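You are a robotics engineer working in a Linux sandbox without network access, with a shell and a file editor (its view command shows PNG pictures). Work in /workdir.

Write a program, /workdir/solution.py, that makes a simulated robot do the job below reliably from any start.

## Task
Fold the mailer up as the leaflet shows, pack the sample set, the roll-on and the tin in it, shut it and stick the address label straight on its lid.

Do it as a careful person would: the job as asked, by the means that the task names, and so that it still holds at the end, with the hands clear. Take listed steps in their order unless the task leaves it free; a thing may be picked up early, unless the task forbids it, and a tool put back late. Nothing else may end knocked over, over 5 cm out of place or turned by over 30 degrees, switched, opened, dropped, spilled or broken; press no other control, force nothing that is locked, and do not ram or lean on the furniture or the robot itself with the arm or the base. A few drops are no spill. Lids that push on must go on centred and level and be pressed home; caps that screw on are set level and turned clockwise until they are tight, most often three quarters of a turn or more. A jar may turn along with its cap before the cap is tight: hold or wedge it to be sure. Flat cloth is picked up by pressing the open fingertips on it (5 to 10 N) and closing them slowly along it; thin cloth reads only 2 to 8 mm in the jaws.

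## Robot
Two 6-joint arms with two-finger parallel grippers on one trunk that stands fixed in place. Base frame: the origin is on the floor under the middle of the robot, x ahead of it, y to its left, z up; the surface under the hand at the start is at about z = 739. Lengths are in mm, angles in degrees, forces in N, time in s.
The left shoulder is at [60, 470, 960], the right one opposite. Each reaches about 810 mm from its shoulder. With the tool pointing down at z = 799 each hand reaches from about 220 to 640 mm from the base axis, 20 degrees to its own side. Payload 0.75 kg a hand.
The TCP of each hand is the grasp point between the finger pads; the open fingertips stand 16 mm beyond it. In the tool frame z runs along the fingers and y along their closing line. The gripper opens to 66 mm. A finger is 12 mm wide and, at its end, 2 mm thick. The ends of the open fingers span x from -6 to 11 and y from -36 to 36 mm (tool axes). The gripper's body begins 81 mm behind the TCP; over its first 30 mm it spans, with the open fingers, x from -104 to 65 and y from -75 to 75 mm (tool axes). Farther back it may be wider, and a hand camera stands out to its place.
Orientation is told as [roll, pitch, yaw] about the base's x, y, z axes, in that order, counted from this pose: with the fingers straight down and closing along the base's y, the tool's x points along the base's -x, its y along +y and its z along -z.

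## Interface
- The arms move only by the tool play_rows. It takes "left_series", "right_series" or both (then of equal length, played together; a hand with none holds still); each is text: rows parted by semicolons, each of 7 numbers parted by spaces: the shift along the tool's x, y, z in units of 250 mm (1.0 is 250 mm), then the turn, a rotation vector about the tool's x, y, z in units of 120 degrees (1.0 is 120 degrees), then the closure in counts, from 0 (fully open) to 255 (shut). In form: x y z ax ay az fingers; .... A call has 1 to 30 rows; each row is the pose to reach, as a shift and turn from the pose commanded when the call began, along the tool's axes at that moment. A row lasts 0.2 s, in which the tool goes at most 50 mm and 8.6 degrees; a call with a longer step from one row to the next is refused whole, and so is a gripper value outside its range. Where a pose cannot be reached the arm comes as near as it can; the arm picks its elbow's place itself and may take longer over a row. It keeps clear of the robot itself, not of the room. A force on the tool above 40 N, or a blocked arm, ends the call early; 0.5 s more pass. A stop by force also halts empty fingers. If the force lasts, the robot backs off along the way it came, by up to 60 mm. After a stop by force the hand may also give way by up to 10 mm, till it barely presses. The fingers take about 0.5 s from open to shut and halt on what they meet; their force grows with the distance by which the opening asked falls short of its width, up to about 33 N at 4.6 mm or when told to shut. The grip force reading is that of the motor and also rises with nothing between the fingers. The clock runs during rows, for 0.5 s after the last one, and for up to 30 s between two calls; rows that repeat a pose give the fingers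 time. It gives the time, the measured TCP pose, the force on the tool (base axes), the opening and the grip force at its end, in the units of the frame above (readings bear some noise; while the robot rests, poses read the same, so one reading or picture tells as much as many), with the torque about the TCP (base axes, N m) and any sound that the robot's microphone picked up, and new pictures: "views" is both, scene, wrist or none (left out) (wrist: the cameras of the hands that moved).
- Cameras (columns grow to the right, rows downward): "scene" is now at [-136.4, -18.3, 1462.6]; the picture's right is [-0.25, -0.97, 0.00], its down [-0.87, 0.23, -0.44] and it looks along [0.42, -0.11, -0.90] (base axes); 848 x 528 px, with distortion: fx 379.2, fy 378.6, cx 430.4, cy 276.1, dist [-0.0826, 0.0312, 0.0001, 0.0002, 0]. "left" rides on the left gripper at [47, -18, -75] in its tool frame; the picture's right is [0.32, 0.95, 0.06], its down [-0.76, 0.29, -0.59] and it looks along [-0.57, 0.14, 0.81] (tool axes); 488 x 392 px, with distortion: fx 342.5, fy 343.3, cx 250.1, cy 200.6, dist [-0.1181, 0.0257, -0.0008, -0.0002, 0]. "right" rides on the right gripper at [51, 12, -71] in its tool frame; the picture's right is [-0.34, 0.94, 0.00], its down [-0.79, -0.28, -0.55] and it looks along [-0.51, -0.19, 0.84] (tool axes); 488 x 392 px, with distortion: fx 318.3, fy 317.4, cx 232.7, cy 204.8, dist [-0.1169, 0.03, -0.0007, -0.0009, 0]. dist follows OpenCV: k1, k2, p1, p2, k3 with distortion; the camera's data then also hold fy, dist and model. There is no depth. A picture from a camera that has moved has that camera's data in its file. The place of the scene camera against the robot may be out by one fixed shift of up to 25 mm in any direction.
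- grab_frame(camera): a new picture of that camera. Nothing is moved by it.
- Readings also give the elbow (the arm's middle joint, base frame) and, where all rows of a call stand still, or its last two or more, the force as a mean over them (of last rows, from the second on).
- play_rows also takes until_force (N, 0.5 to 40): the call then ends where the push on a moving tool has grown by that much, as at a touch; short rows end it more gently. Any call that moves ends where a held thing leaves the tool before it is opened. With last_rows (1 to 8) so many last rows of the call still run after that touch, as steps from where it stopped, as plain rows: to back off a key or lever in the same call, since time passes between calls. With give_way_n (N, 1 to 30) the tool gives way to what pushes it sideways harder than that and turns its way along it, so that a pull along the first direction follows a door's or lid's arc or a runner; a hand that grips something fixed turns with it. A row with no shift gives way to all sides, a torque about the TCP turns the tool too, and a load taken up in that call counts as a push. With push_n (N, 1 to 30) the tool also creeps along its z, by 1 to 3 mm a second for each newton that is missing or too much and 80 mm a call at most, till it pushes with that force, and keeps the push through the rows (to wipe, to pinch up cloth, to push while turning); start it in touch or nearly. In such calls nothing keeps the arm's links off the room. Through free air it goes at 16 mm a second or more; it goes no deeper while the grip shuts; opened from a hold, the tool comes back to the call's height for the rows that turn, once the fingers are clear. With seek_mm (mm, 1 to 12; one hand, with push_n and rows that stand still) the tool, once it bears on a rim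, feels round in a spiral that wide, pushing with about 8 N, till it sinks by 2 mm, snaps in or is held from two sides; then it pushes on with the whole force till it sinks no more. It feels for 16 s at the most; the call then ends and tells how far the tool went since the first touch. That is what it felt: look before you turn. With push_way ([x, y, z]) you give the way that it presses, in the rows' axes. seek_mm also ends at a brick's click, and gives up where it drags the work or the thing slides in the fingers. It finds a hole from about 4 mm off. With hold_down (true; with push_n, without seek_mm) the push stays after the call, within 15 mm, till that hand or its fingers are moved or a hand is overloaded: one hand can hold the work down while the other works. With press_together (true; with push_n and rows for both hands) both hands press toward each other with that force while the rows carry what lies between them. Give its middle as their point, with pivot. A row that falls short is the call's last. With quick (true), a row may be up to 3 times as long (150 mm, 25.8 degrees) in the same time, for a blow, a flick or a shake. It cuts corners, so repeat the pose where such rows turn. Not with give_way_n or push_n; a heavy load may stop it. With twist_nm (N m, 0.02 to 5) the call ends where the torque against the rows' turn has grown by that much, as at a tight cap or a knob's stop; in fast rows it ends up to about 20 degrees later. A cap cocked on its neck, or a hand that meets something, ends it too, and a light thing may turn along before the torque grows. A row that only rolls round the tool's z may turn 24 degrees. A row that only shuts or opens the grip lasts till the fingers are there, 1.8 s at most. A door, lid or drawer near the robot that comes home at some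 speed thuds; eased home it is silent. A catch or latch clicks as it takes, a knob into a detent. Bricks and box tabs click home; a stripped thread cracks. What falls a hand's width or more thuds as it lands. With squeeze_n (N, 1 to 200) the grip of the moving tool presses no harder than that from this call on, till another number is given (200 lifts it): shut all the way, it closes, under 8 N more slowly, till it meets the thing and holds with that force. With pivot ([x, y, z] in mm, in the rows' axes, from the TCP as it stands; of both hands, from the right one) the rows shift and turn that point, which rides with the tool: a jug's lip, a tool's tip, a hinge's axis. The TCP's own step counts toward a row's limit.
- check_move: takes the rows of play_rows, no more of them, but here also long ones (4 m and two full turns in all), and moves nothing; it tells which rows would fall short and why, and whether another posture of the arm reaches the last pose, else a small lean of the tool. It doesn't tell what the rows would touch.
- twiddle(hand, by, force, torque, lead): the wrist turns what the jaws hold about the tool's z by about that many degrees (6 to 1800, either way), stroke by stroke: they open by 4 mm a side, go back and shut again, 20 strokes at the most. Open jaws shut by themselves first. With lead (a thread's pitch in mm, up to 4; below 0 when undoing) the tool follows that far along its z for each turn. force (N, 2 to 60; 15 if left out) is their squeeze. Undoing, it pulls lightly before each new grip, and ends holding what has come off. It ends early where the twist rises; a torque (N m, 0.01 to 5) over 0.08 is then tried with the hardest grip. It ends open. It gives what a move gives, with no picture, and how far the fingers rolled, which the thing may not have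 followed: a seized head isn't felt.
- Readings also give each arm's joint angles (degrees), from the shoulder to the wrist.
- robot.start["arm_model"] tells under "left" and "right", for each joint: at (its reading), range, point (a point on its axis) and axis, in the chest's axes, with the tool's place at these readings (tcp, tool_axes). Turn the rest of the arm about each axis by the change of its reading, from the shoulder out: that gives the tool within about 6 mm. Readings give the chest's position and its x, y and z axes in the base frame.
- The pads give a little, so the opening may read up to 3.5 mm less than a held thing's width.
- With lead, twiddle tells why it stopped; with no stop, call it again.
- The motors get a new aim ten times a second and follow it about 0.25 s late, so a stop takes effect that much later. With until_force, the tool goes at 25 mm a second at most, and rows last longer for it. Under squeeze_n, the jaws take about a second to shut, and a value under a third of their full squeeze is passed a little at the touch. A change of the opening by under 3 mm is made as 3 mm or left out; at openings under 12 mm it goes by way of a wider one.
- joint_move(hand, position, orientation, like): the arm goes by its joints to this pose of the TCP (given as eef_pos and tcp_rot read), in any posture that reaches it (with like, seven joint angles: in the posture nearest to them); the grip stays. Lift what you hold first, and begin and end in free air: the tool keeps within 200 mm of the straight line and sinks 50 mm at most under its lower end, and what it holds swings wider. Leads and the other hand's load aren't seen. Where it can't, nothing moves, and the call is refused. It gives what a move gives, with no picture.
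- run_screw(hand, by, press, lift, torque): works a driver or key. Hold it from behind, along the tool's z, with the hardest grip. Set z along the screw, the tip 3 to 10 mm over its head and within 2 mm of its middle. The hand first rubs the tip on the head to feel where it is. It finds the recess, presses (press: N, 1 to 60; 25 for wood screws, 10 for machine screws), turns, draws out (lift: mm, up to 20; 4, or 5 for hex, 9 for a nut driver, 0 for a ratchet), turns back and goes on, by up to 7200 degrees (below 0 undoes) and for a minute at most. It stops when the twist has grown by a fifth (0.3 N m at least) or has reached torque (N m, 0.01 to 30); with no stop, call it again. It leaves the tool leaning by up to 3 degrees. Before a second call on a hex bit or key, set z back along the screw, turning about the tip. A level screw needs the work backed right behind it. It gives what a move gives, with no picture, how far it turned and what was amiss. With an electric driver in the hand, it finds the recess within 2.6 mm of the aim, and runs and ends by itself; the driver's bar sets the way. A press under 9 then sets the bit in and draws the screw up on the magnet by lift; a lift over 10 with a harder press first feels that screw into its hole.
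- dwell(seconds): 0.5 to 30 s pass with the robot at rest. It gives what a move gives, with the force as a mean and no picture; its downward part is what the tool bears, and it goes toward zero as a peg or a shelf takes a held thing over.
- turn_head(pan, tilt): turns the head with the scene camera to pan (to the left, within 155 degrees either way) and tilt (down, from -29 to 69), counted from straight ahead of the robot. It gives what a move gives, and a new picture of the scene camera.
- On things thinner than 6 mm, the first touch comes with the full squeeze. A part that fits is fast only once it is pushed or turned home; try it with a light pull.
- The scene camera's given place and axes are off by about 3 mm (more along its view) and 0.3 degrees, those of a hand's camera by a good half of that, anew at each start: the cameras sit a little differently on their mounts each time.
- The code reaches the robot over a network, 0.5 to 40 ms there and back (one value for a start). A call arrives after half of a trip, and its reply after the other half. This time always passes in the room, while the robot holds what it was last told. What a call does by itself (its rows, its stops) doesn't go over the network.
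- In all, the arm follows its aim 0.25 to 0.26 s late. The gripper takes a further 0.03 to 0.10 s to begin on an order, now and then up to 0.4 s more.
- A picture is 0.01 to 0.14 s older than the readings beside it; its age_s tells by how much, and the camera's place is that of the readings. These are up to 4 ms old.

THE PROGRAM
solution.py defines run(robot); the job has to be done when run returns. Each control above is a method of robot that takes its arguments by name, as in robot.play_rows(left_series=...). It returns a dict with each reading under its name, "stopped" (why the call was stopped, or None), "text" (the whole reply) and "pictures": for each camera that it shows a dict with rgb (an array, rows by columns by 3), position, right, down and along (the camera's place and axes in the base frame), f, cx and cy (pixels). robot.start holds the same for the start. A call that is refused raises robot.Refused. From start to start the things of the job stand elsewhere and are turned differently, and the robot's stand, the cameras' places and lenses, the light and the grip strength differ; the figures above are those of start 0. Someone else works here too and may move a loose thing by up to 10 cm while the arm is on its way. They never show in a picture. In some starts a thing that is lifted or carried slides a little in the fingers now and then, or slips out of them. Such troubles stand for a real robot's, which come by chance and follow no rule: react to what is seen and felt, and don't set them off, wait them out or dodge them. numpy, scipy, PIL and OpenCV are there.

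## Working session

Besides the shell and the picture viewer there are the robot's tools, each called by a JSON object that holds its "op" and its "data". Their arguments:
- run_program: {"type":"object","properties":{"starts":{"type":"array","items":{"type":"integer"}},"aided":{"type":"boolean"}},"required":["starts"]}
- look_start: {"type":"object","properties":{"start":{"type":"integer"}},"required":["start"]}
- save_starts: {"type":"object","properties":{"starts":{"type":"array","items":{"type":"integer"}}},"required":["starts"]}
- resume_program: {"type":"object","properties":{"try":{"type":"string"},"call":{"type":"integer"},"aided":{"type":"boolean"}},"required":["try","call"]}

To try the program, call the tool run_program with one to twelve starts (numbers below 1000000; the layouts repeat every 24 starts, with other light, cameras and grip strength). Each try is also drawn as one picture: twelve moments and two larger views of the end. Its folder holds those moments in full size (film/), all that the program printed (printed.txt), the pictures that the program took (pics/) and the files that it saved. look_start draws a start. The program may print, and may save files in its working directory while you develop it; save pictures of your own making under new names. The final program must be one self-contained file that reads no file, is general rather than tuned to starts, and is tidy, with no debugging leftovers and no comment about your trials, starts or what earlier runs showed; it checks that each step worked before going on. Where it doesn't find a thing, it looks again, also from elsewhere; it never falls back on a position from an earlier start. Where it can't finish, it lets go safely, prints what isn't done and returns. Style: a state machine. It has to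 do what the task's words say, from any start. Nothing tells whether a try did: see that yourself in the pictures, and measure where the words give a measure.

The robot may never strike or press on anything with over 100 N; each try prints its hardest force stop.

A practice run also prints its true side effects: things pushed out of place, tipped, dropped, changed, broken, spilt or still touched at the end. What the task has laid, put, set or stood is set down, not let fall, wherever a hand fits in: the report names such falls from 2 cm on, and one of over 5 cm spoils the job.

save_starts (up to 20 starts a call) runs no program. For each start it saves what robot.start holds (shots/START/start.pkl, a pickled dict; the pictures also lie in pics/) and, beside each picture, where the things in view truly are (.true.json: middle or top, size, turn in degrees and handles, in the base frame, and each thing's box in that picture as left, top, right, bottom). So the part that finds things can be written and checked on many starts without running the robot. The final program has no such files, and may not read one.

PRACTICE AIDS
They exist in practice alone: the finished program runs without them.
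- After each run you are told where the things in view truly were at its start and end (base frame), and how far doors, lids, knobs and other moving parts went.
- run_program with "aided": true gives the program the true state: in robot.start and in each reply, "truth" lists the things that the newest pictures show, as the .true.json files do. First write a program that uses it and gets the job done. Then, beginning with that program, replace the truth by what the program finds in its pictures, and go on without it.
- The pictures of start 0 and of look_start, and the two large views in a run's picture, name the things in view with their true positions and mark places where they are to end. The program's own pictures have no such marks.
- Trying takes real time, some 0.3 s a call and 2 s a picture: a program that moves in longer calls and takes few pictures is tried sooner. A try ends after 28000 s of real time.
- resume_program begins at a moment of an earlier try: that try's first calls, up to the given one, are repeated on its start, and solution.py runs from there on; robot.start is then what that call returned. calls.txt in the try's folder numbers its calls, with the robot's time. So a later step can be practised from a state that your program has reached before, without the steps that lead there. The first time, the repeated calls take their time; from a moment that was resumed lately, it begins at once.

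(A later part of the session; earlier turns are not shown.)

```bash
cd /workdir/dev && cat src/60_hands.py
```

```text
# ---------------------------------------------------------------- handwork on the mailer

CREASE_STIFFNESS = 0.024
SETTING_TIME = 8
FULL_SQUEEZE = 200


def spring_force(name, fold, rest, radius):
    """About how hard a panel pushes back, at this distance from its crease."""
    return CREASE_STIFFNESS * PANELS[name].width * np.clip(fold - rest, 0, 8 + 0.4 * fold) / radius


def on_face(mailer, name, point, axes, gap=0.0):
    """The shut fingertips against the outer face of a panel, at a point of the blank. The axes are in the mailer's frame."""
    frame, axes = mailer.frame(name), mailer.place[:3, :3] @ axes
    bulge = np.abs(frame[:3, 2] @ axes) @ (6, 2, 0)
    return fingertip_at(apply(frame, (*point, -bulge - gap)), axes)


def astride(way, frame, gap):
    """Keeps the leading fingertip of this way where it is, and opens the jaws till the other is behind a panel."""
    axes, tip = way.pose[:3, :3], apply(way.pose, (0, 0, FINGERTIP))
    slope = axes[:, 1] @ frame[:3, 2]
    opening = np.clip((apply(inverse(frame), tip)[2] + gap) / abs(slope), 0, FULL_OPENING)
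    return fingertip_at(tip, axes, opening, np.sign(slope)).pushing(way.push)


def pinching(mailer, name, point, spin, opening=0.0, skew=0.0):
    """The fingers on both faces of a panel, pointing at its crease, with their ends on a point of the blank."""
    axes = turn("z", skew) @ attitude(spin, 90, heading(PANELS[name].outward))
    return fingertip_at((*point, CARD / 2), axes, opening).carried(mailer.frame(name))


class Hands:
    """Comings, goings and holds of the hands. Ways are drawn up in the mailer's frame."""

    def __init__(self, rig, eyes):
        self.rig = rig
        self.arms = rig.arms
        self.eyes = eyes

    @property
    def mailer(self):
        return self.eyes.mailer

    def tip(self, point, axes, opening=0.0, finger=0):
        return fingertip_at(point, axes, opening, finger).carried(self.mailer.place)

    def reaching(self, side, point, spin):
        """Tool axes for a fingertip at this point of the table: leant toward the shoulder as far as the reach asks."""
        back = self.arms[side].shoulder - point[:2]
        return attitude(spin, np.interp(np.linalg.norm(back), (540, 690), (0, 50)), heading(back))

    def station(self, side, way):
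        """The same attitude at the hand's waiting place, where it has room to turn."""
        return Way(pose((350, np.clip(self.mailer.place[1, 3], -60, 60) + SIDES[side] * 280, 230), way.pose[:3, :3]), way.opening)

    def prepare(self, side, *ways):
        if self.arms[side].hold:
            self.release(side)
        self.rig.swing(side, [self.station(side, ways[0]), *ways])

    def approach(self, side, plan, *loose):
        """Takes the hand to the first way of a plan (lists of ways), looks from there and draws the plan up afresh."""
        ways = sum(plan(), [])
        self.prepare(side, *ways)
        self.rig.move(side, ways[0])
        self.eyes.observe(side, *loose)
        check(gap(plan()[0][0].pose, ways[0].pose)[0] < 50, "the mailer is no longer as it was")
        return plan()

    def leave(self, side, *ways, looking_at=()):
        """Follows these ways, looks at the folds that are named, and goes to the hand's station."""
        if looking_at:
            self.rig.move(side, *ways)
            self.eyes.observe(side, *looking_at)
            ways = ways[-1:]
        self.rig.move(side, *ways, self.station(side, ways[-1]))

    def release(self, side):
        """Unloads a hand, opens it unless it only presses, and takes it away."""
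        arm = self.arms[side]
        hold, arm.hold = arm.hold, None
        way = Way(arm.pose, arm.aim.opening)
        free = way if hold == Hold.PRESS else way.opened(max(way.opening, arm.opening + 16))
        self.rig.move(side, way, free, squeeze_n=FULL_SQUEEZE)
        clear = np.clip(200 - way.pose[2, 3], 0, 110)
        self.leave(side, free.raised(clear) if way.pose[2, 2] < -0.75 else free.withdrawn(0.8 * clear))

    def hold_down(self, side, point, axes, force, opening=0.0):
        way = self.tip(point, axes, opening)
        self.prepare(side, way.raised(110), way)
        self.touch_down({side: way}, force)
        self.arms[side].hold = Hold.PRESS

    def touch_down(self, ways, force, height=110):
        """Sets the fingertips down and presses from where they have come to rest."""
        self.rig.move_both({side: [*map(way.raised, (height, 12, 4, 1.5)), way.raised(1.5).pushing((0, 0, -5))] for side, way in ways.items()})
        self.rig.move_both({side: [Way(self.arms[side].pose, way.opening).pushing((0, 0, -force))] for side, way in ways.items()})

    def drag(self, sides, start, goal):
        """Slides what these hands press on or grip from one place on the table to another."""
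        paths = {}
        for side in sides:
            ways = [self.arms[side].aim.carried(blend(start, goal, t) @ inverse(start)) for t in np.linspace(0, 1, 7)]
            paths[side] = [b.pushing((0, 0, -6) + 2.5 * unit(b.pose[:3, 3] - a.pose[:3, 3])) for a, b in zip(ways, ways[1:])]
        self.rig.move_both(paths, speed=50)


class Folding(Hands):
    """The motions that fold the mailer."""

    def slide_blank(self, goal):
        """Slides the blank over the table with a fingertip of each hand."""
        holds = {}
        for side, s in SIDES.items():
            on_wall, on_ear = apply(self.mailer.place, [(30, s * 150, CARD), (100, s * 125, CARD)])
            point = on_wall if on_wall[0] > 290 else on_ear
            holds[side] = fingertip_at(point, self.reaching(side, point, heading(self.mailer.place[:3, 0])))
            self.prepare(side, holds[side], holds[side].carried(goal @ inverse(self.mailer.place)))
        self.touch_down(holds, 6)
        self.drag(SIDES, self.mailer.place, goal)
        self.eyes.mailer = self.mailer.moved(goal)
        self.rig.move_both({side: [arm.aim.raised(5), arm.aim.raised(100), self.station(side, arm.aim)] for side, arm in self.arms.items()})
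        self.eyes.observe()

    def slide_held(self, side, goal):
        """Slides the mailer with the hand that holds it."""
        arm = self.arms[side]
        held = arm.aim
        self.drag([side], self.mailer.place, goal)
        self.rig.move(side, Way(arm.pose, held.opening, held.push))
        self.eyes.mailer = self.mailer.moved(goal)
        self.eyes.observe()

    def flap_finger(self, name, along, spin, rake=0.0):
        """Gives the ways of the outer open finger at a flap's free edge: by fold, distance beyond the edge and lean."""
        panel = PANELS[name]
        finger = int(np.sign(attitude(spin)[:, 1] @ panel.outward))

        def way(fold, beyond, lean=12, opening=FULL_OPENING):
            point = apply(panel.swing(fold), (*panel.point(along, panel.length + beyond), 0))
            return self.tip(point, attitude(spin, lean, heading(panel.outward)) @ turn("y", -rake), opening, finger)

        return way

    def crank(self, flaps, along, far, force):
        """Lifts flat flaps, one for each hand, off the table by friction on their free edges and lets them spring back."""
        fingers = {side: self.flap_finger(name, along, 0) for side, name in flaps.items()}

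        def inward(finger, fold):
            return unit(finger(fold, 0).pose[:3, 3] - finger(fold, 1).pose[:3, 3])

        def each(path, speed):
            self.rig.move_both({side: path(finger, self.arms[side]) for side, finger in fingers.items()}, speed)

        def down(finger, arm):
            return [*map(finger(0, 7).raised, (60, 10, 3)), finger(0, 7).raised(1).pushing((0, 0, -4))]

        def up_to_edge(finger, arm):
            table = 1 + arm.lag[2]
            against = finger(0, -4).raised(table)
            return [finger(0, 7).raised(table), against, against, against.pushing(3 * inward(finger, 0))]

        def arc(finger, arm):
            shift = arm.pose[:3, 3] - finger(0, 0).pose[:3, 3]
            return [finger(fold, 0).shifted(shift).pushing(force * inward(finger, fold)) for fold in (0, 0, *steps(0, far, 9))]

        for side, finger in fingers.items():
            self.approach(side, lambda: [[finger(0, 7).raised(110), finger(0, 7)]])
        each(down, 160)
        each(up_to_edge, 15)
        each(arc, 100)
        each(lambda finger, arm: [finger(far, 12), finger(25, 14)], 100)
        for side, name in flaps.items():
            self.leave(side, self.arms[side].aim.raised(80), looking_at=[name])

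    def lift_back_wall(self, far=80):
        """Slips a finger under the cranked left back ear, pinches the ear and lifts the back wall by it."""
        wall, ear = "back wall", "left back ear"
        finger = self.flap_finger(ear, 102, 0, 8)

        def grip(fold, bend, lifting):
            mailer = self.mailer.folded({wall: fold, ear: bend})
            force = lifting * spring_force(wall, fold, 0, 90) * mailer.frame(wall)[:3, 2]
            return pinching(mailer, ear, (106, 122), 0, 0, -22).pushing(force)

        def plan():
            under = [finger(fold, beyond, 40) for fold, beyond in ((8, 14), (5, 6), (5, -7), (17, -14), (32, -22), (48, -28))]
            return ([under[0].raised(90), *under], [grip(fold, 51 - fold / 3, True) for fold in steps(0, far, 6)],
                    [grip(fold, 28, False) for fold in steps(far - 6, far - 38, 10)])

        under, lift, lower = self.approach("left", plan)
        self.rig.move("left", *under[:2])
        self.rig.move("left", *under[1:], lift[0].opened(8), lift[0], speed=50)
        self.rig.move("left", *lift, speed=80)
        self.rig.wait(SETTING_TIME)
        self.rig.move("left", *lower, lower[-1].opened(20), speed=80)
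        self.leave("left", lower[-1].opened(20).withdrawn(70), looking_at=[wall, ear])

    def lift_front_wall(self, far=58):
        """Rocks the blank by its back wall, so that a finger gets under the front wall, and bends that wall up."""
        name, axes = "front wall", attitude(90, 18, 90)
        finger = self.flap_finger(name, 25, 90, 20)

        def rocking(degrees):
            point = apply(PANELS["back wall"].swing(self.mailer.folds["back wall"] - degrees), (118, 50, CARD + 2))
            return self.tip(point, axes, FULL_OPENING, -1)

        def under(fold, force):
            return finger(fold, -11, 18).pushing(force * self.mailer.place[:3, :3] @ (cos(fold / 2), 0, sin(fold / 2)))

        self.approach("right", lambda: [[finger(11, 9, 18).raised(110), finger(11, 9, 18)]])
        self.approach("left", lambda: [[rocking(0).shifted((-40, 60, 70)), rocking(0)]], "back wall")
        self.rig.move("right", finger(11, 9, 18))
        self.rig.move("left", rocking(-20), rocking(0), rocking(13), speed=60)
        self.rig.move("right", under(11, 0), speed=40)
        self.rig.move("left", rocking(0), rocking(-10), speed=25)
        floor = self.tip((28, 50, CARD + 2), axes)
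        self.rig.move_both({"left": [floor.raised(40), floor.raised(12), floor, floor.pushing((0, 0, -10)), floor.pushing((0, 0, -20))],
                            "right": [*(under(11, force) for force in (0, 0, 1.5, 3)), *(under(fold, 3.5) for fold in steps(11, far, 6))]}, 80)
        self.arms["left"].hold = Hold.PRESS
        self.rig.wait(SETTING_TIME / 2)
        self.leave("right", under(30, 0), finger(15, 9, 18), finger(15, 9, 18).raised(90), looking_at=[name])

    def fold_front_wall(self, far):
        name = "front wall"
        finger = self.flap_finger(name, 25, 90, 20)

        def over(fold, rest):
            beyond, lean = (np.interp(fold, (rest - 6, rest + 25, rest + 60, 160), values) for values in ((-1, -6, -12, -12), (13, 15, 20, 35)))
            force = spring_force(name, fold, 0, 71 + beyond) * self.mailer.folded({name: max(fold, 60)}).frame(name)[:3, 2]
            return finger(fold, beyond, lean, np.interp(fold, (60, 110), (66, 30))).pushing(force)

        def plan():
            rest = self.mailer.folds[name]
            start = finger(rest - 8, 8, 13)
            return [start.raised(110), start], [over(fold, rest) for fold in steps(rest - 8, far, 6)]

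        down, ways = self.approach("right", plan)
        self.rig.move("right", *down)
        self.rig.move("right", *ways, speed=80)
        self.rig.wait(SETTING_TIME)
        back = [finger(fold, -12, 25, 30) for fold in steps(far, 75, 10)]
        self.leave("right", *back, back[-1].raised(70), looking_at=[name, "right front ear", "left front ear"])

    def hold_back_wall(self, upright=92):
        """Raises the back wall with a finger of the left hand behind it, and shuts the jaws on it."""
        def behind(fold, depth, gap=0.0):
            frame = self.mailer.folded({"back wall": fold}).frame("back wall")
            axes = turn("x", np.interp(fold, (28, 70), (25, 0))) @ turn("z", np.interp(fold, (28, 90), (-11, -23))) @ attitude(0, 90, 90)
            way = fingertip_at((116, 95 - depth, -gap), axes, np.interp(fold, (45, 85), (50, 14)), 1).carried(frame)
            return way.pushing(spring_force("back wall", fold, self.mailer.folds["back wall"], 57) * frame[:3, 2])

        def plan():
            rest = self.mailer.folds["back wall"]
            start = behind(rest, 12, 6)
            return [start.withdrawn(90), start], [behind(fold, np.interp(fold, (rest, upright), (12, 18))) for fold in steps(rest, upright, 6)]

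        near, lift = self.approach("left", plan)
        shut = Way(lift[-1].pose @ pose((0, (lift[-1].opening - CARD) / 2, 0)), 0, lift[-1].push)
        self.rig.move("left", *near)
        self.rig.move("left", *lift, shut, shut, speed=80)
        self.rig.move("left", Way(self.arms["left"].pose).pushing((0, 0, -6)))
        self.arms["left"].hold = Hold.GRIP
        self.eyes.expect({"back wall": 90, "left back ear": 0})

    def roll_back_ear(self, side, far):
        """One finger folds a back ear in while the other comes to back the wall that it hangs on."""
        s, name = SIDES[side], side + " back ear"

        def way(fold, gap=0.0):
            mailer, radius = self.mailer.folded({name: fold}), np.interp(fold, (60, 120), (40, 32))
            spin, lean, toward = (np.interp(fold, (0, 90), values) for values in ((-66, -84), (54, 63), (62, 84)))
            force = spring_force(name, fold, self.mailer.folds[name], radius) * mailer.frame(name)[:3, 2] * (gap == 0)
            wall = mailer.frame("back wall")
            force -= min(0, force @ wall[:3, 2]) * wall[:3, 2]
            leading = on_face(mailer, name, PANELS[name].point(104, radius), attitude(s * spin, lean, s * toward), gap)
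            return astride(leading.pushing(force), wall, np.interp(fold, (30, 80, 110, 135), (0, 9, 9, 0)) + gap)

        def plan():
            rest = self.mailer.folds[name]
            return [way(rest, 10).withdrawn(60), way(rest, 10)], [way(fold) for fold in steps(rest, far, 7)]

        near, over = self.approach(side, plan, name)
        self.rig.move(side, *near)
        self.rig.move(side, *over, speed=80)
        self.rig.wait(SETTING_TIME)
        self.leave(side, way(120, 4), way(100, 4), way(90, 10), way(90, 10).withdrawn(80), looking_at=[name])

    def twist(self, side, name, point, spin, skew, far):
        """Takes a flap by its faces, turns it well over, and lets go where it will come to rest."""
        def grip(fold, opening=0.0):
            rest, wall = self.mailer.folds[name], self.mailer.folds["front wall"]
            mailer = self.mailer.folded({name: fold, "front wall": np.interp(fold, (rest, rest + 30), (wall, min(wall, 88)))})
            return pinching(mailer, name, point, spin, opening, skew)

        def plan():
            rest = self.mailer.folds[name]
            return [grip(rest, 32).withdrawn(75), grip(rest, 32)], [grip(fold) for fold in steps(rest, far, 6.5)]

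        near, over = self.approach(side, plan, name)
        self.rig.move(side, *near, over[0], *over)
        self.rig.wait(SETTING_TIME)
        back = min(far - 35, 90)
        free = grip(back - 6, 28)
        self.leave(side, *map(grip, steps(far, back, 6.5)), free, free.withdrawn(80), looking_at=[name])

    def twist_front_ear(self, side, far):
        self.twist(side, side + " front ear", (-107, SIDES[side] * 133), 0, SIDES[side] * 104, far)

    def twist_wing(self, side, far):
        self.twist(side, side + " lid wing", (203, SIDES[side] * 131), 0, SIDES[side] * -48, far)

    def twist_tuck(self, far):
        self.twist("right", "tuck flap", (284, -66), 90, -70, far)

    def side_finger(self, side, finger, v, z, lean, opening):
        """A fingertip (the inner one +1, the outer one -1) at a side wall, the jaws closing across the wall."""
        s = SIDES[side]
        rake = np.interp(v, (100, 200), (-12, 6))
        return self.tip((-35, s * v, z), attitude(180, lean, s * 90) @ turn("y", rake), opening, s * finger)

    def raise_side(self, side):
        """Slips a finger under a side wall and bends it up, so that it stays clear of the table."""
        def plan():
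            path = [self.side_finger(side, -1, *key, FULL_OPENING) for key in
                    ((255, 3, 25), (240, 3, 25), (232, 25, 30), (212, 52, 35), (180, 80, 35), (140, 98, 35), (105, 100, 35))]
            return [path[0].raised(100), path[0].raised(8)], path

        down, path = self.approach(side, plan)
        self.rig.move(side, *down)
        self.rig.move(side, *path, speed=90)
        self.rig.move(side, path[-2], path[-3], path[-3].withdrawn(15), path[-3].withdrawn(30).raised(50))
        self.eyes.observe(side, side + " outer wall", side + " inner wall")

    def roll_side(self, side, steep=69):
        """Rolls a raised side wall up over the ears and down inside them; ends with the jaws shut on its top."""
        def riding(lean, force):
            depth = np.interp(lean, (0, steep), (20, 9))
            way = self.side_finger(side, 1, 90.5 - depth * sin(lean), 74 - depth * cos(lean), lean, (9.3 + depth * sin(lean)) / cos(lean))
            return way.pushing(self.mailer.place[:3, :3] @ (0, -SIDES[side] * 0.12 * force * sin(lean), -force))

        up = [self.side_finger(side, 1, *key) for key in
              ((222, 34, 42, 0), (180, 36, 42, 0), (163, 62, 50, 15), (135, 83, 60, 35), (100, 92, 68, 55), (83, 90, steep, 58))]
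        over = [riding(steep, 0), *[riding(lean, np.interp(lean, (0, 50), (8, 18))) for lean in steps(steep, 0, 9)]]
        self.rig.move(side, up[0].raised(110), up[0])
        self.rig.move(side, *up, *over, over[-1].opened(0), speed=70)
        self.eyes.expect({f"{side} {name}": 90 for name in ("outer wall", "wall top", "inner wall", "front ear", "back ear")})
        self.eyes.observe()

    def latch_side(self, side):
        """Squeezes the inner wall's foot out to its slots and presses the wall down till the tabs click in."""
        arm, clicks = self.arms[side], self.rig.clicks

        def clamp(z, opening):
            return self.side_finger(side, -1, 99.8, z, 0, opening)

        self.rig.move(side, clamp(60, 16), clamp(40, 26), clamp(12, 38), speed=50)
        self.rig.move(side, clamp(13, 20), clamp(15, 9), clamp(16, 9).opened(0), speed=15)
        self.rig.move(side, clamp(14, 13), clamp(35, 13), speed=40)
        for _ in range(3):
            self.rig.move(side, clamp(35, 13), clamp(35, 9).opened(0), squeeze_n=16)
            for force in (20, 28):
                self.rig.move(side, Way(arm.pose).pushing((0, 0, -force)), speed=40)
            if self.rig.clicks >= clicks + 2:
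                self.rig.wait(SETTING_TIME)
                break
            self.rig.move(side, Way(arm.pose), Way(arm.pose, 13), squeeze_n=FULL_SQUEEZE)
        self.release(side)

    def hold_floor(self, side):
        self.hold_down(side, (-18, SIDES[side] * 50, CARD), attitude(180), 18)

    def hold_wall_top(self, side):
        s = SIDES[side]
        self.hold_down(side, (-30, s * 89.5, 78), attitude(-s * 90, 35, s * 90), 16, 30)

    def shut_lid(self):
        """With one finger on the tuck flap and one behind the lid, leads the flap in behind the front wall; then presses the lid."""
        def axes(lid):
            return turn("y", np.interp(lid, (0, 55), (0, -20))) @ attitude(90, 40, -90)

        def fork(lid, tuck, gap=0.0):
            mailer = self.mailer.folded({"lid": lid, "tuck flap": tuck})
            leading = on_face(mailer, "tuck flap", (284, -35), axes(lid), gap)
            return astride(leading, mailer.frame("lid"), np.interp(tuck, (70, 100), (8, 1)) + gap)

        def pressing(lid):
            way = on_face(self.mailer.folded({"lid": lid}), "lid", (208, -35), axes(lid))
            return Way(way.pose @ pose((0, FULL_OPENING / 2, 0)), FULL_OPENING)

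        def plan():
            folds = self.mailer.folds
            level = 180 - folds["back wall"]
            keys = np.array([(folds["lid"], folds["tuck flap"]), (20, 85), (40, 106), (level - 38, 112), (level - 24, 108)])
            above = fork(*keys[0], 10)
            return ([above.withdrawn(60).shifted((0, -80, 0)), above.withdrawn(50), above],
                    [fork(*(a + (b - a) * t)) for a, b in zip(keys, keys[1:]) for t in (0.25, 0.5, 0.75, 1)],
                    [pressing(lid) for lid in steps(level - 22, level + 1, 5)])

        near, lead, press = self.approach("right", plan)
        self.rig.move("right", *near)
        self.rig.move("right", *lead, speed=60)
        self.rig.move("right", *press, press[-1].pushing((0, 0, -4)), speed=60)
        self.rig.wait(SETTING_TIME)
        self.eyes.expect(dict.fromkeys(("lid", "tuck flap", "left lid wing", "right lid wing"), 90))
        self.leave("right", press[-1].raised(70), looking_at=["lid"])
```

```bash
cd /workdir/dev && cat src/70_carrying.py src/80_job.py
```

```text
# ---------------------------------------------------------------- the goods and the label

TABLE = Grid((190, -400), (720, 520), 4)
GOODS_SQUEEZE = 12
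PACKING_RAKES = (15, 21, 9)
PARKING_RAKES = (20, 10, 30, 0, -15)
LABEL_SPOT = (2, -17)


def room_around(polygons):
    """How far (mm) each cell of the table is from the nearest of these outlines."""
    return np.minimum(cv2.distanceTransform(1 - TABLE.cover(polygons), cv2.DIST_L2, 5) * TABLE.step, 99)


def room_for(solid, yaw, room):
    """The least room under the solid, for each cell of the table on which it might be set."""
    footprint = Grid((-64, -64), (65, 65), TABLE.step).cover([replace(solid, place=spot(0, 0, yaw)).corners()])
    return cv2.erode(np.float32(room), footprint)


def swept(outlines, *places):
    """The outlines at many stages of a slide through these places."""
    return [apply(blend(a, b, t), np.insert(outline, 2, 0, 1))
            for a, b in zip(places, places[1:]) for t in np.linspace(0, 1, 12) for outline in outlines]


class Carrying(Hands):
    """The left hand's work with the goods."""

    def plan_parking(self, needed, wanted):
        """The moves that get all goods out of the room that is needed now and, if they can, out of that wanted later."""
        goods, points = self.eyes.goods, TABLE.points()
        reach = np.linalg.norm(TABLE.xy - self.arms["left"].shoulder, axis=-1)
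        awkward = np.maximum(reach - 550, 0) ** 2 / 30 + np.interp(points[..., 0], (266, 274, 500, 540), (9000, 70, 20, 0))
        bounds = np.minimum(8 - apply(inverse(self.eyes.table_edge), points)[..., 1], -15 - apply(inverse(self.eyes.leaflet), points)[..., 1])
        needed, wanted, plans = room_around(needed), room_around(wanted), []

        def best_spot(solid, others):
            under = TABLE.cover([solid.corners()]) > 0
            spots = [(9000 * (needed[under].min(initial=99) < 7) + 900 * (wanted[under].min(initial=99) < 7), None)]
            room = np.minimum.reduce([needed, room_around(other.corners() for other in others) - 4, bounds])
            for yaw in (90, 110, 130):
                cost = (awkward + 0.3 * yaw + np.interp(room_for(solid, yaw, room), (0, 7, 14, 30), (9000, 900, 40, 0))
                        + np.interp(room_for(solid, yaw, wanted), (8, 14), (900, 0)))
                spots.append((cost.min(), spot(*TABLE.xy.reshape(-1, 2)[cost.argmin()], yaw)))
            return min(spots, key=lambda option: option[0])

        for order in itertools.permutations(goods):
            solids, total, moves = dict(goods), 0, []
            for name in order:
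                cost, place = best_spot(solids.pop(name), solids.values())
                total += cost
                solids[name] = goods[name] if place is None else replace(goods[name], place=place)
                moves += [] if place is None else [(name, place)]
            plans.append((total, moves))
        return min(plans, key=lambda plan: plan[0])[1]

    def clearance(self, way, *but):
        """How far (mm) the hand stays from the things round it."""
        gaps = []
        for name, (frame, low, high) in self.eyes.obstacles().items():
            points = apply(inverse(frame) @ way.pose, hand_points(way.opening))
            gaps.append(99 if name in but else np.linalg.norm(points - np.clip(points, low, high), axis=1).min())
        return min(gaps)

    def grasp(self, solid, rake):
        axes = attitude() @ turn("y", rake)
        return fingertip_at((0, 0, 3 + 6 * abs(sin(rake))), axes, min(solid.size[1] + 16, FULL_OPENING)).carried(solid.place)

    def viewpoint(self, way):
        """Back from a way and tipped, so that the hand's camera sees all that will lie between the fingers."""
        return Way(way.pose @ pose((0, 0, -160), turn("y", 12)) @ pose((0, 0, 75)), FULL_OPENING)

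    def choose_grasp(self, name, solid, rakes, onward):
        """The solid turned the way round, and the rake, with which it can be taken and carried along the onward ways."""
        options = []
        for yaw, (rank, rake) in itertools.product(range(0, 360, 20 if solid.round else 180), enumerate(rakes)):
            turned = replace(solid, place=solid.place @ spot(0, 0, yaw))
            way = self.grasp(turned, rake)
            clearance = min(self.clearance(way, name), self.clearance(self.viewpoint(way), name))
            if clearance > 2:
                options.append((rank + abs(wrap(heading(turned.place[:3, 0]) - 110)) / 30 - min(clearance, 12), turned, rake))
        for _, turned, rake in sorted(options, key=lambda option: option[0])[:12]:
            way = self.grasp(turned, rake)
            if self.arms["left"].can_follow([self.station("left", way), self.viewpoint(way), way, *onward(turned, rake)]):
                return turned, rake
        return None, None

    def come_over(self, way, *then):
        """Takes the hand from its station to a way, round the mailer's upright lid."""
        self.prepare("left", self.round_lid(way), way, *then)
        self.rig.move("left", self.round_lid(way), way)

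    def round_lid(self, way):
        x, y, z = way.pose[:3, 3]
        return way.shifted((0, max(0, self.mailer.place[1, 3] + 270 - y), max(0, 130 - z)))

    def look_closely(self, name):
        """Finds one of the goods with the left hand's camera, or else with the scene camera. Tells if it lay as expected."""
        expected = self.eyes.goods[name]
        middle = expected.place[:2, 3]
        found = self.eyes.search(expected, self.eyes.picture("left"), Grid(middle - 24, middle + 25, 2))
        if not found:
            self.leave("left", self.round_lid(self.arms["left"].aim))
        self.eyes.goods[name] = found or self.eyes.seek(name, expected, GOODS_AREA)
        return found

    def draw_nearer(self, name, rakes, onward):
        """Slides one of the goods with the fingertips to where it can be grasped."""
        solid, arm = self.eyes.goods[name], self.arms["left"]
        start = solid.place[:3, 3]
        low = [corners for corners in self.mailer.corners() if corners[:, 2].min() < 20]
        room = room_around(low + [other.corners() for key, other in self.eyes.goods.items() if key != name])
        toward = heading(arm.shoulder - start[:2])
        for distance, swerve in itertools.product(range(30, 181, 25), (0, -25, 25, -50, 50, -90, 90, -135, 135, 180)):
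            goal = spot(distance * cos(toward + swerve), distance * sin(toward + swerve)) @ solid.place
            short = replace(solid, place=blend(solid.place, goal, 1 - 12 / distance))
            if (room[TABLE.cover(swept([solid.outline], solid.place, goal)[4:]) > 0].min(initial=99) > 2
                    and apply(inverse(self.eyes.table_edge), goal[:3, 3])[1] < -35 and self.choose_grasp(name, short, rakes, onward)[0]):
                way = fingertip_at(start + (0, 0, solid.height + 2), self.reaching("left", start, toward + 180))
                self.come_over(way.raised(110), way, way.carried(goal @ inverse(solid.place)))
                self.touch_down({"left": way}, 6)
                self.drag(["left"], solid.place, goal)
                self.leave("left", arm.aim.raised(5), arm.aim.raised(60), self.round_lid(arm.aim.raised(60)))
                self.eyes.goods[name] = self.eyes.seek(name, solid, GOODS_AREA)
                return
        raise Trouble(f"the {name} lies where it cannot be grasped")

    def carry(self, name, rakes, onward):
        """Picks one of the goods up and carries it along the onward ways, the last of which sets it down."""
        arm = self.arms["left"]
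        if not self.choose_grasp(name, self.eyes.goods[name], rakes, onward)[0]:
            self.draw_nearer(name, rakes, onward)
        solid, rake = self.choose_grasp(name, self.eyes.goods[name], rakes, onward)
        check(solid, f"the {name} is still out of grasp")
        self.come_over(self.viewpoint(self.grasp(solid, rake)), self.grasp(solid, rake), *onward(solid, rake))
        seen = self.look_closely(name)
        check(seen, f"the {name} has been moved")
        yaw = heading(solid.place[:3, 0])
        solid = replace(seen, place=spot(*seen.place[:2, 3], yaw + (not seen.round) * wrap(heading(seen.place[:3, 0]) - yaw, 180)))
        way, path = self.grasp(solid, rake), [way.opened(0) for way in onward(solid, rake)]
        self.rig.move("left", way.raised(30))
        self.rig.move("left", way.raised(8), way, speed=60)
        check(arm.lag[2] < 6, f"the fingers do not pass the {name}")
        self.rig.move("left", way.opened(0), squeeze_n=GOODS_SQUEEZE)
        check(abs(arm.opening - solid.size[1]) < 7, f"the {name} is not between the fingers")
        width = arm.opening
        self.rig.move("left", *path[:-2], speed=120)
        self.rig.move("left", *path[-2:], speed=50)
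        held = arm.opening > width - 6
        self.rig.move("left", path[-1].opened(width + 9), squeeze_n=FULL_SQUEEZE)
        check(held, f"the {name} has slipped out of the fingers")

    def park(self, name, place):
        def onward(solid, rake):
            there = self.grasp(replace(solid, place=place), rake)
            return [self.grasp(solid, rake).raised(35), there.raised(35), there.raised(8), there.raised(-1)]

        self.carry(name, PARKING_RAKES, onward)
        self.eyes.goods[name] = replace(self.eyes.goods[name], place=place)
        way = self.arms["left"].aim
        self.rig.move("left", way.raised(30), self.viewpoint(way))
        if self.look_closely(name):
            self.leave("left", self.round_lid(self.viewpoint(way)))

    def pack(self, name):
        """Lays one of the goods in the mailer. The first is pushed to the left, the second to the right, the last goes between."""
        widths = [solid.size[1] for solid in self.eyes.packed.values()]
        side = (1, -1, 0)[len(widths)]
        lane = 24 * side if side else (widths[1] - widths[0]) / 2

        def inside(way, u, v, z):
            return way.shifted(self.mailer.place[:3, :3] @ (u, v - lane, z))

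        def onward(solid, rake):
            lifted = self.grasp(solid, rake).raised(35)
            there = self.grasp(replace(solid, place=self.mailer.place @ spot(0, lane, 180)), rake).raised(CARD)
            return [lifted, self.round_lid(lifted), inside(there, -15, 260, 100), inside(there, -8, lane, 100), *map(there.raised, (85, 8, -1))]

        self.carry(name, PACKING_RAKES, onward)
        solid, way = self.eyes.goods.pop(name), self.arms["left"].aim
        shut, width = way.opened(0), solid.size[1]
        self.eyes.packed[name] = replace(solid, place=pose((0, side * (82 - width / 2) if side else lane, CARD)))
        if side:
            behind = lane - side * (width / 2 + 10)
            self.rig.move("left", way.raised(25), *(inside(shut, 0, behind, z) for z in (25, 25, 3)), speed=80)
            self.rig.move("left", inside(shut, 0, side * (77 - width), 3), inside(shut, 0, side * (66 - width), 5), speed=40)
        over = inside(way.opened(30), -5, 0, 130)
        self.rig.move("left", self.arms["left"].aim.raised(25), over)
        self.eyes.observe("left")
        self.leave("left", over.shifted((-10, 150, 20)))


class Labelling(Hands):
    """Takes the label off its feeder and sticks it on the lid."""

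    def laying(self, u, z, opening=0.0):
        return self.tip((LABEL_SPOT[0] + u, LABEL_SPOT[1], z), attitude(-90, 62, 180), opening)

    def dabbing(self, u, v=0):
        return self.tip((LABEL_SPOT[0] + u, LABEL_SPOT[1] + v, 73), attitude(-90, 30, 90))

    def peel(self):
        def at_label(x, z, opening=0.0):
            return fingertip_at((x, 0, self.eyes.label.height + z), attitude(-90, 65, 180), opening).carried(self.eyes.label.place)

        self.prepare("right", at_label(-55, 60, 24), at_label(-55, 3), at_label(-29, 0))
        self.rig.move("right", at_label(-55, 60, 24))
        self.eyes.picture("right")
        self.rig.move("right", at_label(-55, 4, 24), at_label(-29, 3, 24), speed=80)
        self.eyes.picture("right")
        self.rig.move("right", *(at_label(-29, 4, opening) for opening in (12, 6, 0, 0)))
        self.arms["right"].hold = Hold.LABEL
        self.rig.move("right", at_label(-39, 6), at_label(-49, 20), speed=30)
        self.rig.move("right", at_label(-55, 70), speed=50)
        self.eyes.picture("right")

    def stick(self):
        arm = self.arms["right"]
        down = [self.laying(u, z) for u, z in ((-20, 150), (-20, 115), (-23, 98), (-26, 88), (-28, 79))]
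        self.prepare("left", self.dabbing(25).withdrawn(90), self.dabbing(25))
        self.rig.move("left", self.dabbing(25).withdrawn(90))
        if arm.room(arm.q, [arm.aim, *down]) < 2:
            self.rig.swing("right", [self.station("right", down[0]), *down])
        self.rig.move("right", *down[:2])
        self.eyes.observe("right")
        self.eyes.picture("left")
        self.rig.move("right", *down[2:], speed=30)
        self.dab(25)
        self.rig.move("right", self.laying(-28, 80, 6), self.laying(-28, 82, 14), self.laying(-28, 82, 14))
        arm.hold = None
        self.rig.move("right", self.laying(-45, 82, 14), speed=20)
        self.leave("right", self.laying(-45, 150, 14))
        for u in (0, -27):
            self.rig.move("left", self.arms["left"].aim.raised(12))
            self.dab(u)
        self.leave("left", self.dabbing(-27).raised(12), self.dabbing(0).withdrawn(110), looking_at=["lid"])

    def dab(self, u):
        way = self.dabbing(u)
        self.rig.move("left", way.raised(11), way.raised(3), way, way.pushing((0, 0, -5)), speed=80)
# ---------------------------------------------------------------- the job

State = Enum("State", "MEASURE SURVEY LAY_OUT START_SIDE_WALLS START_BACK_WALL MOVE_UP START_FRONT_WALL FOLD_FRONT_WALL "
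                      "FOLD_RIGHT_EARS ROLL_RIGHT_SIDE FOLD_LEFT_EARS ROLL_LEFT_SIDE PACK FOLD_LID_FLAPS SHUT "
                      "PEEL_LABEL STICK_LABEL DONE GIVE_UP")
TRIES = 4
LEFT_SIDE_PLACE = spot(385, -10)
PACKING_PLACE = spot(372, -6)


class Job:
    """The state machine. Each state's method does what is still missing of its step, checks it and names the next state."""

    def __init__(self, rig, eyes):
        self.rig, self.eyes = rig, eyes
        self.folding, self.carrying, self.labelling = (work(rig, eyes) for work in (Folding, Carrying, Labelling))
        self.state = State.MEASURE
        self.failures = Counter()

    def run(self):
        while self.state not in (State.DONE, State.GIVE_UP):
            self.step()

    def step(self):
        try:
            self.state = getattr(self, self.state.name.lower())()
        except Trouble as trouble:
            print(f"{self.state.name}: {trouble}")
            self.failures[self.state] += 1
            if self.failures[self.state] >= TRIES:
                self.state = State.GIVE_UP
            self.recover()

    def recover(self):
        for side, arm in self.rig.arms.items():
            if not arm.hold or self.state == State.GIVE_UP:
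                try:
                    self.folding.release(side)
                except Trouble as trouble:
                    print(f"letting go: {trouble}")

    def fold(self, name):
        return self.eyes.mailer.folds[name]

    def check_fold(self, name, least, most=180):
        check(least <= self.fold(name) <= most, f"the {name} stands at {self.fold(name):.0f} degrees")

    def lies_at(self, place, distance=14, angle=5):
        return np.all(np.less(gap(self.eyes.mailer.place, place), (distance, angle)))

    def places(self):
        """Where the mailer is to lie while it is flat, while its walls are raised, and while its right side is rolled."""
        feeder = replace(LABEL, size=vec(142, 120), place=self.eyes.label.place @ spot(31, 0)).edges()[0]
        edge = self.eyes.table_edge[1, 3]
        flat = spot(min(305, -apply(inverse(self.eyes.leaflet), (322, -65, 0))[1]), min(-65, max(edge - 340, feeder[:, 1].max() + 160)))
        beside_feeder = (feeder[:, 1] + np.interp(feeder[:, 0], (385, 420), (375, 295))).max()
        return flat, spot(395, min(40, edge - 175)), spot(398, max(40, beside_feeder))

    def measure(self):
        for side, s in SIDES.items():
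            self.rig.swing(side, [Way(pose((340, s * 330, 240), attitude()), FULL_OPENING)])
        self.eyes.find_blank()
        self.eyes.calibrate_arms()
        return State.SURVEY

    def survey(self):
        self.eyes.survey_table()
        return State.LAY_OUT

    def lay_out(self):
        """Parks the goods, one at a time, and slides the blank square in front of the robot."""
        flat, *later = self.places()
        blank = [panel.outline for panel in PANELS.values()]
        low_parts = [rectangle(225, 330) - (17, 0), rectangle(120, 500)]
        wanted = swept(blank + [rectangle(70, 400) + (95, 0)], flat, flat) + swept(low_parts, flat, *later, LEFT_SIDE_PLACE)
        square = self.lies_at(flat)
        moves = self.carrying.plan_parking(wanted if square else swept(blank, self.eyes.mailer.place, flat), wanted)
        if moves:
            self.carrying.park(*moves[0])
        elif square:
            return State.START_SIDE_WALLS
        else:
            self.folding.slide_blank(flat)
            check(self.lies_at(flat), "the blank has not followed the fingers")
        return State.LAY_OUT

    def start_side_walls(self):
        self.folding.crank({side: side + " inner wall" for side in SIDES}, 0, 64, 8)
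        for side in SIDES:
            self.check_fold(side + " inner wall", 7)
        return State.START_BACK_WALL

    def start_back_wall(self):
        if self.fold("left back ear") < 9:
            self.folding.hold_down("right", (48, -20, CARD), attitude(-90), 26)
            self.folding.crank({"left": "left back ear"}, 76, 50, 10)
            self.check_fold("left back ear", 9)
        self.folding.hold_down("right", (-10, -20, CARD), attitude(-90), 20)
        self.folding.lift_back_wall()
        self.check_fold("back wall", 30)
        return State.MOVE_UP

    def move_up(self):
        self.folding.slide_blank(self.places()[1])
        check(self.lies_at(self.places()[1]), "the blank has not followed the fingers")
        return State.START_FRONT_WALL

    def start_front_wall(self):
        self.folding.lift_front_wall()
        self.check_fold("front wall", 14)
        return State.FOLD_FRONT_WALL

    def fold_front_wall(self):
        self.folding.hold_down("left", (-5, 162, CARD), attitude(90, 18, 90), 20, FULL_OPENING)
        self.folding.fold_front_wall(152)
        self.check_fold("front wall", 78, 102)
        return State.FOLD_RIGHT_EARS

    def hold_back_wall(self):
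        if self.rig.arms["left"].hold != Hold.GRIP:
            self.folding.hold_down("right", (-22, -55, CARD), attitude(-90), 20)
            self.folding.hold_back_wall()
            self.folding.release("right")
            self.folding.slide_held("left", self.places()[2])

    def fold_ears(self, side):
        for end, motion in (("back", self.folding.roll_back_ear), ("front", self.folding.twist_front_ear)):
            if self.fold(f"{side} {end} ear") < 68:
                motion(side, 155)
                self.check_fold(f"{side} {end} ear", 68)

    def roll_side(self, side):
        clicks = self.rig.clicks
        self.folding.raise_side(side)
        self.folding.roll_side(side)
        self.folding.latch_side(side)
        self.eyes.observe()
        check(self.rig.clicks >= clicks + 2, "the tabs have not clicked in")

    def fold_right_ears(self):
        self.hold_back_wall()
        self.fold_ears("right")
        return State.ROLL_RIGHT_SIDE

    def roll_right_side(self):
        self.roll_side("right")
        return State.FOLD_LEFT_EARS

    def fold_left_ears(self):
        if self.rig.arms["left"].hold:
            self.folding.slide_held("left", LEFT_SIDE_PLACE)
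        if not self.rig.arms["right"].hold:
            self.folding.hold_floor("right")
        self.fold_ears("left")
        return State.ROLL_LEFT_SIDE

    def roll_left_side(self):
        self.roll_side("left")
        self.folding.slide_held("right", PACKING_PLACE)
        self.folding.release("right")
        return State.PACK

    def pack(self):
        def effort(name):
            solid = self.eyes.goods[name]
            graspable = self.carrying.choose_grasp(name, solid, PACKING_RAKES, lambda *_: [])[0]
            return not graspable, np.linalg.norm(solid.place[:2, 3] - self.rig.arms["left"].shoulder)

        self.eyes.observe()
        self.carrying.pack(min(self.eyes.goods, key=effort))
        return State.PACK if self.eyes.goods else State.FOLD_LID_FLAPS

    def fold_lid_flaps(self):
        for side, far in (("left", 136), ("right", 144)):
            if self.fold(side + " lid wing") < 68:
                self.folding.hold_wall_top(OTHER[side])
                self.folding.twist_wing(side, far)
                self.check_fold(side + " lid wing", 68)
        self.folding.twist_tuck(100)
        self.check_fold("tuck flap", 40)
        return State.SHUT

    def shut(self):
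        self.folding.shut_lid()
        self.folding.release("left")
        self.eyes.observe()
        self.check_fold("lid", 84)
        return State.PEEL_LABEL

    def peel_label(self):
        self.labelling.peel()
        return State.STICK_LABEL

    def stick_label(self):
        self.labelling.stick()
        return State.DONE


def run(robot):
    rig = Rig(robot)
    Job(rig, Eyes(rig)).run()
```

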